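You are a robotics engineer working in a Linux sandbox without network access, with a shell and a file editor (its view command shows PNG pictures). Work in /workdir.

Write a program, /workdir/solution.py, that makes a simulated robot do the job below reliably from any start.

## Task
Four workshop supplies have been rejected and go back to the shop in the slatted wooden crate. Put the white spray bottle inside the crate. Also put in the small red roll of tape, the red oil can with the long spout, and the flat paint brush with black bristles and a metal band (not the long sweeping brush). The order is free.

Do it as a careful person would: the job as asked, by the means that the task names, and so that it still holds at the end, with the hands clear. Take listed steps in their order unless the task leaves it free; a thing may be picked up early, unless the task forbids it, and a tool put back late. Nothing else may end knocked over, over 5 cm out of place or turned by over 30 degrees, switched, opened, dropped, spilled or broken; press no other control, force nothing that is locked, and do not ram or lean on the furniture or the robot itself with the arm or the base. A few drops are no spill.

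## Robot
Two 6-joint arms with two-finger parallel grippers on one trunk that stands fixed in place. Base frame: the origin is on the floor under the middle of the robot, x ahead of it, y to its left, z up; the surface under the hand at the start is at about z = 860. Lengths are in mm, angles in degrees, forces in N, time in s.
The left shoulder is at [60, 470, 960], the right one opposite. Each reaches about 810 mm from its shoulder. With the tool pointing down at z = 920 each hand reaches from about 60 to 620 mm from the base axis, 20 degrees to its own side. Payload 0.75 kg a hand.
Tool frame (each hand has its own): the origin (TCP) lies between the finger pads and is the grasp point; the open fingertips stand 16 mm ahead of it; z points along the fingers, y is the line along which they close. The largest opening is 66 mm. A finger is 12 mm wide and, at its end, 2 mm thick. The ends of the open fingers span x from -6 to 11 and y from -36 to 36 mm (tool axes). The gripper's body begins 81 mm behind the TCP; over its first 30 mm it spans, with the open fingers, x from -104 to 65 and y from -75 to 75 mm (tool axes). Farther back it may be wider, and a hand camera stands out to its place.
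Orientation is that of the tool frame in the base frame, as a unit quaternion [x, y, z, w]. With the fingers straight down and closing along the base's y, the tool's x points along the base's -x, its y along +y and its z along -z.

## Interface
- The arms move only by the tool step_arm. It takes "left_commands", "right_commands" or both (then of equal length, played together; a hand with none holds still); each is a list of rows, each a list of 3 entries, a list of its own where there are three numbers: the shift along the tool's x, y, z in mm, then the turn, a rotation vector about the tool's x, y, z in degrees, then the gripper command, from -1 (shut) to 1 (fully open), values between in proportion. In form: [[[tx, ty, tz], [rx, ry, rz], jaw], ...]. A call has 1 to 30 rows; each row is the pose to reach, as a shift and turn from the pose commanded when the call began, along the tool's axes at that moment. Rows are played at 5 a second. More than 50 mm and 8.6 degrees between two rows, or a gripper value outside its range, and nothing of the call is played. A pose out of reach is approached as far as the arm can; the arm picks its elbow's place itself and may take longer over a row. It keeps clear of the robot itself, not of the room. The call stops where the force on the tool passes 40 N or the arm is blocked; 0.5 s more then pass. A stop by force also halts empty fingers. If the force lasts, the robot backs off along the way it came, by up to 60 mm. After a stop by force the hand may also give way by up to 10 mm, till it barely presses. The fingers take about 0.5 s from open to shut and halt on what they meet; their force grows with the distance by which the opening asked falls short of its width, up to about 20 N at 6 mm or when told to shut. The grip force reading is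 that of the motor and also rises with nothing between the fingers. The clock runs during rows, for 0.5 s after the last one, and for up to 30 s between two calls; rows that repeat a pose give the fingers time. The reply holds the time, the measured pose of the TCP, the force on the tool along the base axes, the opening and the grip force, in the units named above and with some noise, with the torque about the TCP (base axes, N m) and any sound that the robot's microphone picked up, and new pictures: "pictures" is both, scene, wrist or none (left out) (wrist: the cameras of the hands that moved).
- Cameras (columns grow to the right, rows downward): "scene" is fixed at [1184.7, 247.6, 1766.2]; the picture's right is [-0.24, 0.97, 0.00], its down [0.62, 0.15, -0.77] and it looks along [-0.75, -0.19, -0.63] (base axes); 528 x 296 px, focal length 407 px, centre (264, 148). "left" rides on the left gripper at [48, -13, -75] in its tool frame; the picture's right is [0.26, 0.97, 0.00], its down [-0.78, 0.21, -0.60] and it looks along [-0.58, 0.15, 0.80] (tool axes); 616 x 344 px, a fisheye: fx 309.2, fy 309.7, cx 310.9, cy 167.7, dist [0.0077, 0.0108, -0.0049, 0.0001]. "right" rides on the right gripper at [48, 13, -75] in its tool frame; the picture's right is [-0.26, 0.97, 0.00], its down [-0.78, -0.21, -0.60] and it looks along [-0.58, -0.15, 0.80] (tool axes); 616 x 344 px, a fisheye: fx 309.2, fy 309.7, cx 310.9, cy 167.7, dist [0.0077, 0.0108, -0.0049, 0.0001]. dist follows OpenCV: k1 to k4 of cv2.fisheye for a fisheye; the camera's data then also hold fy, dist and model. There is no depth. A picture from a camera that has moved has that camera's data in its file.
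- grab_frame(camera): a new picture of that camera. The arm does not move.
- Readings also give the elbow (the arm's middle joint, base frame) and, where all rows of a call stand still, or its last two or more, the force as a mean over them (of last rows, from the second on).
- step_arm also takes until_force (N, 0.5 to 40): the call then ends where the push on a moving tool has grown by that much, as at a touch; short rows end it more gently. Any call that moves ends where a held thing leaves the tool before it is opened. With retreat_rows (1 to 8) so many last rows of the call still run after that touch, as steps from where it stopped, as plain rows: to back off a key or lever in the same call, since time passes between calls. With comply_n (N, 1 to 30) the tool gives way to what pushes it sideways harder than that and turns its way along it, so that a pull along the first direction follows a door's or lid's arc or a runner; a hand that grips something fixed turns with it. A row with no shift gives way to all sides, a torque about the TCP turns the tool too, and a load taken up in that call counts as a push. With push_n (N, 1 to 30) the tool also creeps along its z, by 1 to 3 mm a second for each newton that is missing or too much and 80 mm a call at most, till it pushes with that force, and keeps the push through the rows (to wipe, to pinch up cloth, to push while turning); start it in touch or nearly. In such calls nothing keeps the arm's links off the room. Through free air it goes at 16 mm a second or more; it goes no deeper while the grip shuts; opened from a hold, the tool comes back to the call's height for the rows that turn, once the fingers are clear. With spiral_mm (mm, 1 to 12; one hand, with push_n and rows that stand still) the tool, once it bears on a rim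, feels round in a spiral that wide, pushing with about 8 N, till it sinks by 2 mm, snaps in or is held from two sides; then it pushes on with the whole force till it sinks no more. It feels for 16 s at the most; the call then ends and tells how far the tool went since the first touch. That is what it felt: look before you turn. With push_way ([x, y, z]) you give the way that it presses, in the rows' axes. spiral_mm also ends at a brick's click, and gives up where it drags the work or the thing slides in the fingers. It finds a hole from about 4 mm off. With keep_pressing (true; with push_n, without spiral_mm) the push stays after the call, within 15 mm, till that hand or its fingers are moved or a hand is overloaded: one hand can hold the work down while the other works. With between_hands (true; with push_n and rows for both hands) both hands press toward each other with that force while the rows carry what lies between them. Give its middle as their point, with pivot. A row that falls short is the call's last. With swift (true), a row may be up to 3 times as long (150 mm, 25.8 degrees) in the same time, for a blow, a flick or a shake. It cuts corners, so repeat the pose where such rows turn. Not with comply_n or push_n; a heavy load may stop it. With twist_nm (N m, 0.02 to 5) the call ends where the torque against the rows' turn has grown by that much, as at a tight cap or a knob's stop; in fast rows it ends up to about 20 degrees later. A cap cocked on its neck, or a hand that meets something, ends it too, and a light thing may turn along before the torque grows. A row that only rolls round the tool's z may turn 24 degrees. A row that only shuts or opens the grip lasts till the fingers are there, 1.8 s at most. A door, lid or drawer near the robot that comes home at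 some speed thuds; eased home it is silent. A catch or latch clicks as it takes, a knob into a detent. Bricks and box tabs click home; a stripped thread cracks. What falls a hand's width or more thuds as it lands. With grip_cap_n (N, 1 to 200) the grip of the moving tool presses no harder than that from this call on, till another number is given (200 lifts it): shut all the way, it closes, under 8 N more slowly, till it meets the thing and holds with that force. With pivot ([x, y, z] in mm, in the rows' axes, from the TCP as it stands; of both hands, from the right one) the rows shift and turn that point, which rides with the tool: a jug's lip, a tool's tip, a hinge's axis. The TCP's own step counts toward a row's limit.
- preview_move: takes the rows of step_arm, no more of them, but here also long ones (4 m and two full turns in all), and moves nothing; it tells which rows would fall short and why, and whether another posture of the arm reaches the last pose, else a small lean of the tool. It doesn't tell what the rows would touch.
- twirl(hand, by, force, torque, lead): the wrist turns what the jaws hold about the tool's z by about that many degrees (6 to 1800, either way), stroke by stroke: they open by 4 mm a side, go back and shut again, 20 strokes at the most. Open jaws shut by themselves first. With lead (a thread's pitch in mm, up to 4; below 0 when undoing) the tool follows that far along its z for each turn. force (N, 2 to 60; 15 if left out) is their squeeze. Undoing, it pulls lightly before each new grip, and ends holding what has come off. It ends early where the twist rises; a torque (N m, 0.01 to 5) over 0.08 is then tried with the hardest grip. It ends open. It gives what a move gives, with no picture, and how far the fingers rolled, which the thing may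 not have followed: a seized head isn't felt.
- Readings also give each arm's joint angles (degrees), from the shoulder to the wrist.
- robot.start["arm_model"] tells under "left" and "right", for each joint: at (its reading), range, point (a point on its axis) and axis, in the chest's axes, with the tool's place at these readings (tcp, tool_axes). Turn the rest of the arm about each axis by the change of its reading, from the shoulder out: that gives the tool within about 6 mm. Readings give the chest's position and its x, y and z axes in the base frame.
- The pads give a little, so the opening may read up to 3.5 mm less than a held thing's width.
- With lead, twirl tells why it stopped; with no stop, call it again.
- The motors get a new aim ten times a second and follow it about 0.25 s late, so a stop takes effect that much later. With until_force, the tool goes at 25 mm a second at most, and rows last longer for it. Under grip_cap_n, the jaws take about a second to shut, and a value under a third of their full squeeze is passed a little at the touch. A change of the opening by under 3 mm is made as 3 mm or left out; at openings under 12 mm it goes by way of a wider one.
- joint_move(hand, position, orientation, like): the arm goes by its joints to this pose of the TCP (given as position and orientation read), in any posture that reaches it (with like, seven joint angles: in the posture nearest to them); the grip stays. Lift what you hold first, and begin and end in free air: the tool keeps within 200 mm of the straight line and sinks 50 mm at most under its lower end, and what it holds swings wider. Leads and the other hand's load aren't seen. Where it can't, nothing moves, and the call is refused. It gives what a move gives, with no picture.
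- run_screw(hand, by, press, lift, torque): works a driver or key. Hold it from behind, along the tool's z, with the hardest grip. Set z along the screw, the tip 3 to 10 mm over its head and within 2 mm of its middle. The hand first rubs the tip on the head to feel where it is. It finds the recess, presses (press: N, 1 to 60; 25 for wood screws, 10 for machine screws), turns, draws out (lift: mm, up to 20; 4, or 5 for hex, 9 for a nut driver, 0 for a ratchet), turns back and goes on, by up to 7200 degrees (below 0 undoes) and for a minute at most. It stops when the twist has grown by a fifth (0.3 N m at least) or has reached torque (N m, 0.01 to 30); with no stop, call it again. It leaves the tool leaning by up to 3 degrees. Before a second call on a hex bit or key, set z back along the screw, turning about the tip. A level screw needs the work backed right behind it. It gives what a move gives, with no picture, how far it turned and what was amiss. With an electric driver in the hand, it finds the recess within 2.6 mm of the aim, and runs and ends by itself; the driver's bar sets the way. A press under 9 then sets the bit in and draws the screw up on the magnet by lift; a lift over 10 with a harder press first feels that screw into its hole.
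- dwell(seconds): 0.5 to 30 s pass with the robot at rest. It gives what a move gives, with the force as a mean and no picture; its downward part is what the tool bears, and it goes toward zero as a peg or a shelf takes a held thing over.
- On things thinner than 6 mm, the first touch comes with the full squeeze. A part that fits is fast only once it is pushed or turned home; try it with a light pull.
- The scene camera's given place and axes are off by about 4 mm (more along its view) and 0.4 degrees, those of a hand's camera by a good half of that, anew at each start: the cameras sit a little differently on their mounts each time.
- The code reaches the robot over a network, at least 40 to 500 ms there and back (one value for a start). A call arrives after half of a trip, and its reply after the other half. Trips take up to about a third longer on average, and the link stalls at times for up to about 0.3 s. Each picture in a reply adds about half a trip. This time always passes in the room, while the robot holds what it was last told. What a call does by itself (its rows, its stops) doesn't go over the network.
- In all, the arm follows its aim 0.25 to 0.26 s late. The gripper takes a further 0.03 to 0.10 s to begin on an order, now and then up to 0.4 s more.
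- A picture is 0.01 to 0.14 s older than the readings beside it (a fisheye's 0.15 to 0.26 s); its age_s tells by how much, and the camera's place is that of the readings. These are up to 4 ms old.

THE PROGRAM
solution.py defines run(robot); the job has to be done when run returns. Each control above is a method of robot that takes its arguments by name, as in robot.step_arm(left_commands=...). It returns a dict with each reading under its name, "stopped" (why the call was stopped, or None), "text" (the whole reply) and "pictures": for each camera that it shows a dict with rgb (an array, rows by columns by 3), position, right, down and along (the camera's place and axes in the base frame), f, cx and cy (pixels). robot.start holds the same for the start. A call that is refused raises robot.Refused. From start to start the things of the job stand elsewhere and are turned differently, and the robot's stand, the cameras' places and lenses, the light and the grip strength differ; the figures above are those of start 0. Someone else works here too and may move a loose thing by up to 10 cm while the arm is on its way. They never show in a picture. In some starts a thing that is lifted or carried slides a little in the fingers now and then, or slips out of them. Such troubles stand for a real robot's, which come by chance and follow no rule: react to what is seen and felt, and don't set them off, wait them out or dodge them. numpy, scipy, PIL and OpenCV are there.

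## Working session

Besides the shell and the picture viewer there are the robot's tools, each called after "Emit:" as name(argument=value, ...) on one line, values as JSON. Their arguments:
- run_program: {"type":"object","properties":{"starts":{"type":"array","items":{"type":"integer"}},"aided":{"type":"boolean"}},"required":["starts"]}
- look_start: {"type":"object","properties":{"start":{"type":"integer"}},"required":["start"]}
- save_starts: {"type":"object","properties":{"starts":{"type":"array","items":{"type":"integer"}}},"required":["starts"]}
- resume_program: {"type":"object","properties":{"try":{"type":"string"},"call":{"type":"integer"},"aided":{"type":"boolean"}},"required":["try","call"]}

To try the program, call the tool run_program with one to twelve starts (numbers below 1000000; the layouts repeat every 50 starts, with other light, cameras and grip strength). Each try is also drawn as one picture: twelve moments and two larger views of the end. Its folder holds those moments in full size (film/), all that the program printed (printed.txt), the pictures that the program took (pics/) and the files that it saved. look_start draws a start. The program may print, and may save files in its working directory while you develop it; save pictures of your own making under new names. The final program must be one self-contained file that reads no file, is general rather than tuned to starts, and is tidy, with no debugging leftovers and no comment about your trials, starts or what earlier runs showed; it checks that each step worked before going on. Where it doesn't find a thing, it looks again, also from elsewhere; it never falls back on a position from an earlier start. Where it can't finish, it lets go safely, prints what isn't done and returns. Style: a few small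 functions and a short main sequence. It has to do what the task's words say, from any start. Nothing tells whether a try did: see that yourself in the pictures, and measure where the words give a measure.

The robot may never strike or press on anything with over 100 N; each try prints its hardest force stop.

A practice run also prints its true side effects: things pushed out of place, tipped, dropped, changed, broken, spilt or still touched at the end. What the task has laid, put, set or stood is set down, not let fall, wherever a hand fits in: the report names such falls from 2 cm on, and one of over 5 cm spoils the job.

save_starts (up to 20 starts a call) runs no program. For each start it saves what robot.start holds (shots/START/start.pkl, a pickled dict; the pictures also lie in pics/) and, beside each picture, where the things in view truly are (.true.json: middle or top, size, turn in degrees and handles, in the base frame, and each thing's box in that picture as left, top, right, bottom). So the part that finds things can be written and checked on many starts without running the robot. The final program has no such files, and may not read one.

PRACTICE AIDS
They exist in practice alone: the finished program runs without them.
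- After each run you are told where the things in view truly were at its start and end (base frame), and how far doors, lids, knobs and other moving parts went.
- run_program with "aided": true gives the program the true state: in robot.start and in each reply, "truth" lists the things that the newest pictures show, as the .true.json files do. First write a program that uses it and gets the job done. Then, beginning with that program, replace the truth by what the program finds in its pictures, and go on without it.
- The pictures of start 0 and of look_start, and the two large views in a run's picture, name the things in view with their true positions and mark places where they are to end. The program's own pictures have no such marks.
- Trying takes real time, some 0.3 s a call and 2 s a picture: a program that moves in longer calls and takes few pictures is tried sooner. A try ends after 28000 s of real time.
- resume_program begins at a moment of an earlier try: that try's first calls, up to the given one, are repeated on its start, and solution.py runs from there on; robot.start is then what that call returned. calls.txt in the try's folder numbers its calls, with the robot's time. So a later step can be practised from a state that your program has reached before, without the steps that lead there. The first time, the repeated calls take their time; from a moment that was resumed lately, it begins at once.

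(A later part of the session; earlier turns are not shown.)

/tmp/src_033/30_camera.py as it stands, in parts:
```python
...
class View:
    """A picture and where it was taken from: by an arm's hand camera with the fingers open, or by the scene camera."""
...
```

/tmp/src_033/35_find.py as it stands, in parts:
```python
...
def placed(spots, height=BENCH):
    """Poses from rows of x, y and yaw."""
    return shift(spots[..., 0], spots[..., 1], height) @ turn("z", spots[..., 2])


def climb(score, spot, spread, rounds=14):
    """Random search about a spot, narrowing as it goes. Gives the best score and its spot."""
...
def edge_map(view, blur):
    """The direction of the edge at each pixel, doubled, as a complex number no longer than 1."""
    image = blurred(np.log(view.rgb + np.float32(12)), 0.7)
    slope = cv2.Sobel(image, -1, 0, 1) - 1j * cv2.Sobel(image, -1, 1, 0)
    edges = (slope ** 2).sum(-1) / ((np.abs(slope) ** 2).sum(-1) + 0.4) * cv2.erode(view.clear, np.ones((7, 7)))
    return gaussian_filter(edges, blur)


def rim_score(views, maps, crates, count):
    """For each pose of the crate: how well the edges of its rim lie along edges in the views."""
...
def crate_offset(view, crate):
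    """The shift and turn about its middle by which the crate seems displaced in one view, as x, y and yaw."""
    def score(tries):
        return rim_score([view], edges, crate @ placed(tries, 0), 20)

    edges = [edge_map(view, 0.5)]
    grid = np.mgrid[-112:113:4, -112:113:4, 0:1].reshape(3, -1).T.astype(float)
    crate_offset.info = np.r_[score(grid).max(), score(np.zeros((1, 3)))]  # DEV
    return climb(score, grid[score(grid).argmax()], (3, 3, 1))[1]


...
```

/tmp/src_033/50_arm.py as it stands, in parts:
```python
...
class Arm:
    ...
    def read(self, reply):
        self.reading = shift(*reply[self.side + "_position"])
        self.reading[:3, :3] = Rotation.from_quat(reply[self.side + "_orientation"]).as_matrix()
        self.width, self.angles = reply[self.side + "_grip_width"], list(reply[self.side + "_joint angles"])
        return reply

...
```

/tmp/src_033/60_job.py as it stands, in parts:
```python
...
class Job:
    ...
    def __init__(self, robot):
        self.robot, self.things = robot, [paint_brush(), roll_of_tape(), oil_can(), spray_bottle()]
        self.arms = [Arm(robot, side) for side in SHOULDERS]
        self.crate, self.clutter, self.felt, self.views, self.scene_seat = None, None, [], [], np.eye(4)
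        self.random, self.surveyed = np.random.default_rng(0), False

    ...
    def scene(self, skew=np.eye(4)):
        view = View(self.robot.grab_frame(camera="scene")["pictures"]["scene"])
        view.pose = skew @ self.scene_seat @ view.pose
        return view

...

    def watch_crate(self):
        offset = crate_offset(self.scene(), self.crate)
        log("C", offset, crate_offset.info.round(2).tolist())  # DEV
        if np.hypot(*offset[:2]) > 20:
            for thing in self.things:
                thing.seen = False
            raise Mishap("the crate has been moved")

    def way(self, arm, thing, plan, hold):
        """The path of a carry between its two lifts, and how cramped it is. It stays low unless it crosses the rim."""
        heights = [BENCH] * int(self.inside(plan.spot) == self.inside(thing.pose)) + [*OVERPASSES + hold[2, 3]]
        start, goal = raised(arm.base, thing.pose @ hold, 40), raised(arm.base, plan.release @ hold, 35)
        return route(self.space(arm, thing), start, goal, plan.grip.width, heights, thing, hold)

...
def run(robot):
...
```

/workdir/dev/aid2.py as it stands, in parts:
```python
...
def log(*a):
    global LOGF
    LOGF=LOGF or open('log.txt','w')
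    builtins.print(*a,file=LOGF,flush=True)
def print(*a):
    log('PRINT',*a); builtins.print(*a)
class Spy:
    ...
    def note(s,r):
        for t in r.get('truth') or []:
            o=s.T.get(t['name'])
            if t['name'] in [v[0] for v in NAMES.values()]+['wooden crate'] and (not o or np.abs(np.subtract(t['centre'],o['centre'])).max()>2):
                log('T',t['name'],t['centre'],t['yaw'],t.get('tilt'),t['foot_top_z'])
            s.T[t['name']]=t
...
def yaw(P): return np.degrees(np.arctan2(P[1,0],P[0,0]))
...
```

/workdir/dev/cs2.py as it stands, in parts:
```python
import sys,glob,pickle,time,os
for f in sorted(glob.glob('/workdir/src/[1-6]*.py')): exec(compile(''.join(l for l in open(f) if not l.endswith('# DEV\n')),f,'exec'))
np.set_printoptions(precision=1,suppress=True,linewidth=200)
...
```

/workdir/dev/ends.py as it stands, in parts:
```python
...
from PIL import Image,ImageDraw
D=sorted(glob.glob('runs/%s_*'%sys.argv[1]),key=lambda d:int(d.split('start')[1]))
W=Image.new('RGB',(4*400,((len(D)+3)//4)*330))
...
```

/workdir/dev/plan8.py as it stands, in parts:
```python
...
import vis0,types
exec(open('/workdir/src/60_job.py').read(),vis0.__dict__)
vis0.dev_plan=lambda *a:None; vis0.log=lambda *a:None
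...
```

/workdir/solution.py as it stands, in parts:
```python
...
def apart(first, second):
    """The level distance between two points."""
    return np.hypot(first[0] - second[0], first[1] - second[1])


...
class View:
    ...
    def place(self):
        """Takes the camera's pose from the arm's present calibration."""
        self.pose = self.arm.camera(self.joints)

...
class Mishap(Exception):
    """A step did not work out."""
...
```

View /tmp/ends.png

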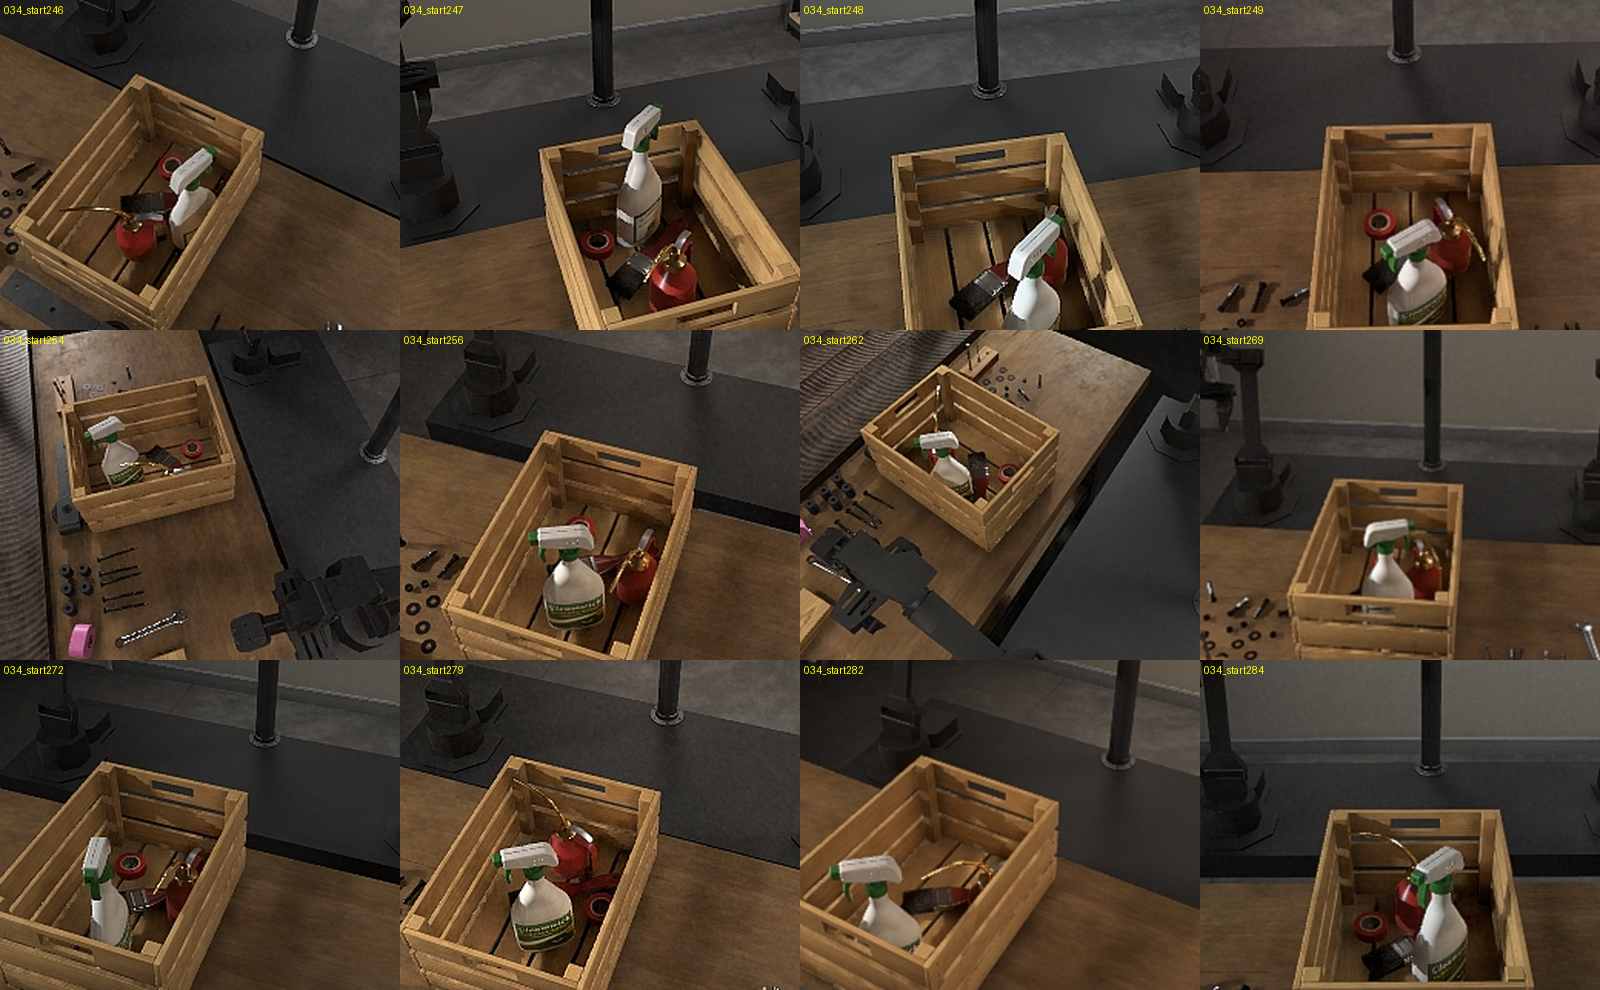

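View /tmp/t282.png

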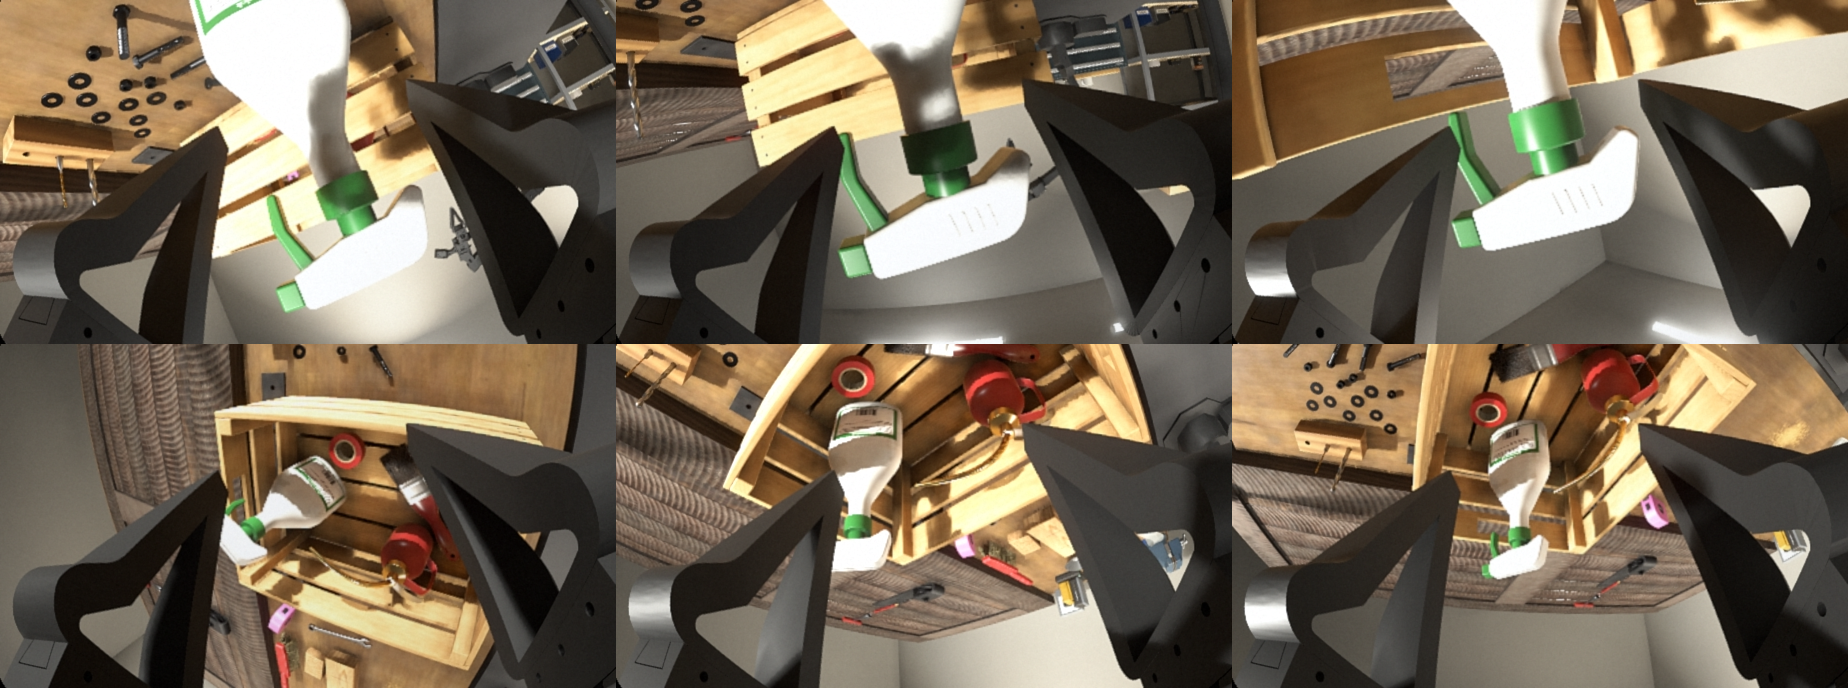

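View /workdir/runs/034_start254/film.png

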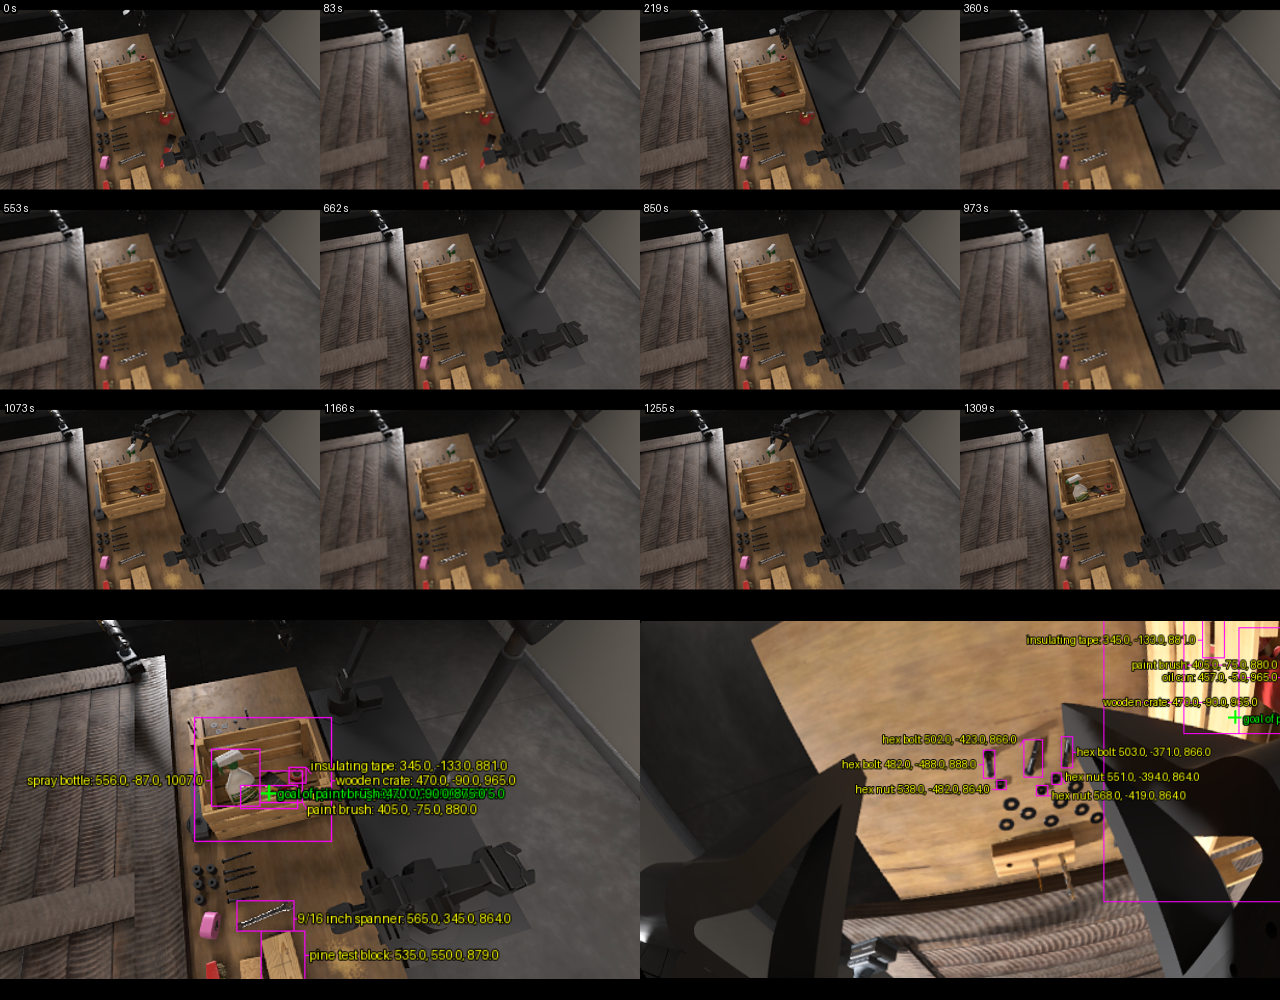

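```bash
cd /workdir && cat dev/cs2.py | head -40; cat runs/034_start254/pics/085_scene.json; cat > dev/cs3.py <<'EOF'
import glob,sys,json
for f in sorted(glob.glob('src/[1-6]*.py')): exec(compile(open(f).read(),f,'exec'))
np.set_printoptions(precision=2,suppress=True,linewidth=200)
def load(p):
    d=json.load(open(p[:-4]+'.json')); d['rgb']=cv2.imread(p)[...,::-1]; return View(d)
crate=placed(np.array([470,-90,0.]))
for p in sorted(glob.glob('runs/034_start254/pics/*scene.png')):
    v=load(p); o=crate_offset(v,crate); e=[edge_map(v,0.5)]
    sc=lambda t: rim_score([v],e,crate@placed(t,0),20)
    near=climb(sc,np.zeros(3),(3,3,1))
    print(p[-13:],o,sc(o[None]),crate_offset.info,'near',round(near[0],2),near[1])
EOF
python dev/cs3.py
```

```text
import sys,glob,pickle,time,os
for f in sorted(glob.glob('/workdir/src/[1-6]*.py')): exec(compile(''.join(l for l in open(f) if not l.endswith('# DEV\n')),f,'exec'))
np.set_printoptions(precision=1,suppress=True,linewidth=200)
def mkview(d):
    v=View.__new__(View); v.__dict__.update(d); v.depths=None; v.arm=None if d['cam']=='scene' else True; return v
def case(C,i):
    c=C[i]; job=Job.__new__(Job); job.things=[paint_brush(),roll_of_tape(),oil_can(),spray_bottle()]; job.crate=c['crate']
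    for o in job.things: o.pose=c['true'].get(o.name)
    t=[o for o in job.things if o.name==c['name']][0]; t.pose=c['believed']
    return job,t,[mkview(v) for v in c['views']],c
def crop(F,v,P,size=200,line=True,map=None):
    r,k,c,dist=draw(v,F.thing,P); ok=dist<F.sight(v)[r,k]
    if ok.sum()<20: return np.zeros((size,size,3),np.uint8)
    h=max(np.ptp(r),np.ptp(k))/2+8; m=np.array([k.min()+k.max(),r.min()+r.max()])/2; s=size/2/h
    rgb=v.rgb if map is None else np.uint8(127+127*np.dstack([v.maps[COLOURS.index(x)] for x in map]).astype(float))
    A=np.array([[s,0,size/2-s*m[0]],[0,s,size/2-s*m[1]]]); im=cv2.warpAffine(rgb,A,(size,size),flags=cv2.INTER_CUBIC)
    L=np.zeros(v.rgb.shape[:2],np.uint8); L[r[ok],k[ok]]=c[ok]+1; L=cv2.warpAffine(L,A,(size,size),flags=cv2.INTER_NEAREST)
    if line: im[cv2.morphologyEx(L,cv2.MORPH_GRADIENT,np.ones((2,2)))>0]=(0,255,255)
    f,a=F.agreement(v,P); cv2.putText(im,'%.2f/%d'%(f/max(a,1),a/100),(2,12),0,.45,(255,255,0),1); return im
{"position": [452.0, 567.5, 1945.1], "right": [-0.9622, 0.2722, 0.0], "down": [0.2376, 0.8399, -0.488], "along": [-0.1328, -0.4696, -0.8728], "f": 270.7, "cx": 264.0, "cy": 148.0, "age_s": 0.084}000_scene.png [ 1.9  -4.83 -0.63] [0.73] [0.71 0.66] near 0.73 [ 1.86 -4.83 -0.6 ]
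085_scene.png [ 1.81 -4.69 -0.59] [0.73] [0.71 0.66] near 0.73 [ 1.79 -4.72 -0.59]
086_scene.png [ 1.87 -4.83 -0.62] [0.73] [0.7  0.65] near 0.73 [ 1.9  -4.8  -0.64]
092_scene.png [ 1.84 -4.83 -0.6 ] [0.73] [0.71 0.66] near 0.73 [ 1.88 -4.71 -0.6 ]
096_scene.png [ 1.84 -4.85 -0.6 ] [0.73] [0.71 0.65] near 0.73 [ 1.86 -4.83 -0.6 ]
100_scene.png [ 1.78 -4.83 -0.53] [0.73] [0.71 0.66] near 0.73 [ 1.82 -4.75 -0.53]
130_scene.png [ 1.83 -4.61 -0.63] [0.74] [0.71 0.66] near 0.74 [ 1.79 -4.63 -0.61]
135_scene.png [ 1.88 -4.57 -0.63] [0.72] [0.7  0.66] near 0.72 [ 1.88 -4.54 -0.63]
139_scene.png [ 1.92 -4.6  -0.58] [0.74] [0.72 0.67] near 0.74 [ 1.83 -4.57 -0.56]
143_scene.png [ 1.95 -4.45 -0.57] [0.74] [0.72 0.67] near 0.74 [ 1.84 -4.47 -0.57]
171_scene.png [ 1.79 -4.66 -0.56] [0.73] [0.71 0.65] near 0.73 [ 1.84 -4.7  -0.56]
176_scene.png [ 1.89 -4.61 -0.53] [0.74] [0.72 0.67] near 0.74 [ 1.85 -4.77 -0.52]
180_scene.png [ 1.92 -4.59 -0.53] [0.74] [0.72 0.67] near 0.74 [ 1.87 -4.61 -0.53]
184_scene.png [ 1.85 -4.79 -0.53] [0.74] [0.72 0.66] near 0.74 [ 1.85 -4.77 -0.52]
207_scene.png [ 1.84 -4.45 -0.56] [0.73] [0.71 0.66] near 0.73 [ 1.86 -4.48 -0.57]
280_scene.png [ 1.94 -4.67 -0.58] [0.73] [0.71 0.66] near 0.73 [ 1.98 -4.61 -0.59]
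281_scene.png [ 1.97 -4.55 -0.59] [0.73] [0.71 0.66] near 0.73 [ 1.98 -4.54 -0.59]
286_scene.png [ 1.92 -4.6  -0.58] [0.73] [0.71 0.66] near 0.73 [ 1.96 -4.6  -0.56]
290_scene.png [ 1.97 -4.65 -0.62] [0.73] [0.71 0.66] near 0.73 [ 2.02 -4.56 -0.6 ]
294_scene.png [-31.76  -4.22  -0.33] [0.68] [0.67 0.59] near 0.66 [ 2.21 -4.51 -0.47]
312_scene.png [ 1.99 -4.62 -0.6 ] [0.73] [0.7  0.66] near 0.73 [ 2.  -4.6 -0.6]
384_scene.png [ 2.01 -4.71 -0.62] [0.73] [0.7  0.65] near 0.73 [ 2.03 -4.68 -0.63]
385_scene.png [ 1.99 -4.57 -0.59] [0.73] [0.7  0.66] near 0.73 [ 1.98 -4.54 -0.59]
390_scene.png [ 1.98 -4.54 -0.59] [0.73] [0.71 0.65] near 0.73 [ 2.05 -4.6  -0.59]
394_scene.png [ 2.   -4.52 -0.58] [0.73] [0.71 0.66] near 0.73 [ 1.91 -4.57 -0.57]
398_scene.png [-31.75  -4.51  -0.37] [0.68] [0.68 0.6 ] near 0.67 [ 2.14 -4.6  -0.44]
415_scene.png [ 1.97 -4.55 -0.59] [0.73] [0.71 0.66] near 0.73 [ 1.94 -4.62 -0.6 ]
488_scene.png [ 2.04 -4.53 -0.58] [0.73] [0.7  0.66] near 0.73 [ 1.98 -4.54 -0.59]
489_scene.png [ 1.98 -4.58 -0.6 ] [0.73] [0.7  0.66] near 0.73 [ 2.03 -4.53 -0.58]
493_scene.png [ 1.97 -4.55 -0.59] [0.73] [0.71 0.66] near 0.73 [ 2.01 -4.54 -0.59]
497_scene.png [ 1.96 -4.67 -0.59] [0.72] [0.7  0.65] near 0.72 [ 1.99 -4.6  -0.58]
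501_scene.png [-31.71  -4.44  -0.49] [0.68] [0.67 0.59] near 0.66 [ 2.16 -4.64 -0.44]
518_scene.png [ 2.   -4.62 -0.56] [0.73] [0.7  0.65] near 0.73 [ 1.98 -4.56 -0.59]
588_scene.png [ 2.02 -4.66 -0.64] [0.72] [0.7  0.65] near 0.72 [ 1.94 -4.67 -0.62]
589_scene.png [ 1.98 -4.68 -0.6 ] [0.73] [0.7  0.65] near 0.73 [ 1.99 -4.66 -0.6 ]
593_scene.png [ 1.93 -4.61 -0.56] [0.73] [0.71 0.66] near 0.73 [ 1.94 -4.66 -0.57]
597_scene.png [ 1.97 -4.61 -0.57] [0.73] [0.71 0.66] near 0.73 [ 1.98 -4.62 -0.61]
601_scene.png [-31.71  -4.43  -0.47] [0.67] [0.67 0.59] near 0.66 [ 1.96 -4.57 -0.57]
618_scene.png [ 2.04 -4.59 -0.61] [0.73] [0.7  0.66] near 0.73 [ 1.99 -4.68 -0.62]
688_scene.png [ 1.97 -4.55 -0.59] [0.73] [0.71 0.66] near 0.73 [ 1.97 -4.52 -0.58]
689_scene.png [ 1.97 -4.55 -0.59] [0.73] [0.71 0.66] near 0.73 [ 2.02 -4.52 -0.57]
693_scene.png [ 1.91 -4.56 -0.54] [0.73] [0.7  0.66] near 0.73 [ 1.9  -4.56 -0.54]
697_scene.png [ 1.97 -4.55 -0.59] [0.73] [0.71 0.66] near 0.73 [ 1.94 -4.62 -0.6 ]
701_scene.png [-31.33  -4.55  -0.32] [0.67] [0.67 0.61] near 0.68 [ 1.98 -4.6  -0.56]
724_scene.png [ 1.92 -4.61 -0.55] [0.73] [0.71 0.65] near 0.73 [ 1.89 -4.58 -0.54]
```

```bash
cd /workdir && ls shots | wc -l; ls shots/4 shots/4/pics; nproc; cat > dev/cs4.py <<'EOF'
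import glob,sys,json,os,pickle
os.environ['OMP_NUM_THREADS']='1'
for f in sorted(glob.glob('src/[1-6]*.py')): exec(compile(open(f).read(),f,'exec'))
from multiprocessing import Pool
np.set_printoptions(precision=2,suppress=True,linewidth=200)
def load(p):
    d=json.load(open(p[:-4]+'.json')); d['rgb']=cv2.imread(p)[...,::-1]; return View(d)
def true_crate(n):
    for s in glob.glob('shots/*'):
        if int(s.split('/')[1])%50==n%50:
            for f in glob.glob(s+'/**/*scene*.true.json',recursive=True)+glob.glob(s+'/**/*.true.json',recursive=True):
                d=json.load(open(f)); d=d if isinstance(d,list) else d.get('things',d.get('truth'))
                for t in d:
                    if t['name']=='wooden crate': return placed(np.array([*t['centre'][:2],(t['yaw']+90)%180-90.]))
G=np.mgrid[-112:113:4,-112:113:4,0:1].reshape(3,-1).T.astype(float); R=np.hypot(G[:,0],G[:,1])
def one(run):
    cv2.setNumThreads(1)
    crate=true_crate(int(run.split('start')[1]))
    if crate is None: return run,None
    P=sorted(glob.glob(run+'/pics/*scene.png')); v=load(P[0]); e=[edge_map(v,.5)]
    s=rim_score([v],e,crate@placed(G,0),20); o=climb(lambda t:rim_score([v],e,crate@placed(t,0),20),G[np.where(R<22,s,-9).argmax()],(3,3,1))[1]
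    first=(np.hypot(*o[:2]),s[R<22].max()-s[R>=22].max())
    crate=crate@placed(o,0); S=[]
    for p in P[1:40]:
        v=load(p); S.append(rim_score([v],[edge_map(v,.5)],crate@placed(G,0),20))
    return run,(first,np.array(S,np.float32))
runs=[r for k in ('026','028','029','030','033','034') for r in sorted(glob.glob('runs/%s_*'%k))]
with Pool(os.cpu_count()) as p: out=p.map(one,runs)
pickle.dump(out,open('/tmp/cs4.pkl','wb'))
rows=[(float((S[:,R<20].max(1)-S[:,R>=20].max(1)).min()),r,f) for r,x in out if x for f,S in [x]]
for m,r,f in sorted(rows)[:14]: print('%.2f'%m,r,np.array(f))
print(len(rows),'first offsets max',max(f[0] for _,_,f in rows),'first margin min',sorted(round(f[1],2) for _,_,f in rows)[:6])
EOF
time python dev/cs4.py
```

```text
40
shots/4:
pics
start.pkl

shots/4/pics:
000_left.json
000_left.png
000_left.true.json
000_right.json
000_right.png
000_right.true.json
000_scene.json
000_scene.png
000_scene.true.json
2
-0.03 runs/030_start225 [3.04 0.15]
-0.01 runs/034_start254 [5.19 0.03]
0.14 runs/029_start219 [3.47 0.21]
0.14 runs/033_start237 [5.76 0.18]
0.14 runs/034_start256 [7.34 0.16]
0.14 runs/033_start239 [14.57  0.09]
0.16 runs/029_start214 [6.45 0.17]
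0.16 runs/030_start232 [4.16 0.15]
0.16 runs/029_start220 [5.64 0.16]
0.16 runs/030_start223 [13.8   0.18]
0.16 runs/034_start269 [3.72 0.2 ]
0.17 runs/028_start205 [11.59  0.14]
0.17 runs/029_start215 [10.2   0.17]
0.17 runs/030_start226 [4.8  0.19]
49 first offsets max 16.012917494237428 first margin min [np.float64(0.03), np.float64(0.07), np.float64(0.09), np.float64(0.14), np.float64(0.14), np.float64(0.15)]
real	1m18.456s
user	2m8.746s
sys	0m10.743s
```

```bash
cd /workdir && python - <<'EOF'
p='src/35_find.py'; s=open(p).read()
old='''    """The shift and turn about its middle by which the crate seems displaced in one view, as x, y and yaw."""
    def score(tries):
        return rim_score([view], edges, crate @ placed(tries, 0), 20)
'''
new='''    """The shift and turn about its middle by which the crate seems displaced in one view, as x, y and yaw.

    The slats look much like the rim, so a far place has to fit plainly better than a near one.
    """
    def score(tries):
        far = np.minimum(np.hypot(tries[:, 0], tries[:, 1]) / 30, 1)
        return rim_score([view], edges, crate @ placed(tries, 0), 20) - 0.08 * far
'''
assert old in s
open(p,'w').write(s.replace(old,new))
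p='src/60_job.py'; s=open(p).read()
i=s.index('    def watch_crate(self):'); j=s.index('    def way(self')
print(s[i:j])
new='''    def watch_crate(self):
        """Checks that the crate is still in its place. An alarm that a survey has looked into is not raised again."""
        seeming = (self.crate @ placed(crate_offset(self.scene(), self.crate), 0))[:3, 3]
        log("C", seeming - self.crate[:3, 3], crate_offset.info.round(2).tolist())  # DEV
        if apart(seeming, self.crate[:3, 3]) > 20 and all(apart(seeming, place) > 10 for place in self.alarms):
            self.alarms.append(seeming)
            for thing in self.things:
                thing.seen = False
            raise Mishap("the crate seems to have been moved")

'''
s=s[:i]+new+s[j:]
old='self.random, self.surveyed = np.random.default_rng(0), False'
assert old in s
s=s.replace(old,'self.random, self.surveyed, self.alarms = np.random.default_rng(0), False, []')
open(p,'w').write(s)
EOF
python dev/cs3.py | awk '{print $1,$2,$3,$4,$5}' | sed -n '1p;20p;26p;32p;38p;44p'
python - <<'EOF'
import pickle,numpy as np
out=pickle.load(open('/tmp/cs4.pkl','rb'))
G=np.mgrid[-112:113:4,-112:113:4].reshape(2,-1).T.astype(float); rng=np.random.default_rng(0)
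hit=n=false=m=0
for r,x in out:
    if not x or 'start225' in r: continue
    for s in x[1]:
        false+=np.hypot(*G[(s-0.08*np.minimum(np.hypot(*G.T)/30,1)).argmax()])>20; m+=1
        for _ in range(20):
            a=rng.uniform(0,6.28); b=rng.uniform(26,100)*np.array([np.cos(a),np.sin(a)]); D=np.hypot(*(G-b).T)
            hit+=D[(s-0.08*np.minimum(D/30,1)).argmax()]>20; n+=1
print('false alarms',false,'of',m,'; simulated moves noticed',hit,'of',n)
EOF
bash dev/mk.sh final; awk 'length>121' solution.py; diff /tmp/solution_033.py solution.py; cp solution.py /tmp/solution_035.py; rm -rf /tmp/src_035; cp -r src /tmp/src_035
```

```text
    def watch_crate(self):
        offset = crate_offset(self.scene(), self.crate)
        log("C", offset, crate_offset.info.round(2).tolist())  # DEV
        if np.hypot(*offset[:2]) > 20:
            for thing in self.things:
                thing.seen = False
            raise Mishap("the crate has been moved")


000_scene.png [ 1.77 -4.55 -0.59]
294_scene.png [ 2.1 -4.03 -0.57]
398_scene.png [ 1.94 -4.29 -0.51]
501_scene.png [ 2.15 -4.19 -0.39]
601_scene.png [ 1.92 -4.21 -0.53]
701_scene.png [ 1.92 -4.21 -0.53]
false alarms 0 of 1079 ; simulated moves noticed 21566 of 21580
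373c373,376
<     """The shift and turn about its middle by which the crate seems displaced in one view, as x, y and yaw."""
---
>     """The shift and turn about its middle by which the crate seems displaced in one view, as x, y and yaw.
> 
>     The slats look much like the rim, so a far place has to fit plainly better than a near one.
>     """
375c378,379
<         return rim_score([view], edges, crate @ placed(tries, 0), 20)
---
>         far = np.minimum(np.hypot(tries[:, 0], tries[:, 1]) / 30, 1)
>         return rim_score([view], edges, crate @ placed(tries, 0), 20) - 0.08 * far
983c987
<         self.random, self.surveyed = np.random.default_rng(0), False
---
>         self.random, self.surveyed, self.alarms = np.random.default_rng(0), False, []
1090,1091c1094,1097
<         offset = crate_offset(self.scene(), self.crate)
<         if np.hypot(*offset[:2]) > 20:
---
>         """Checks that the crate is still in its place. An alarm that a survey has looked into is not raised again."""
>         seeming = (self.crate @ placed(crate_offset(self.scene(), self.crate), 0))[:3, 3]
>         if apart(seeming, self.crate[:3, 3]) > 20 and all(apart(seeming, place) > 10 for place in self.alarms):
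>             self.alarms.append(seeming)
1094c1100
<             raise Mishap("the crate has been moved")
---
>             raise Mishap("the crate seems to have been moved")
```

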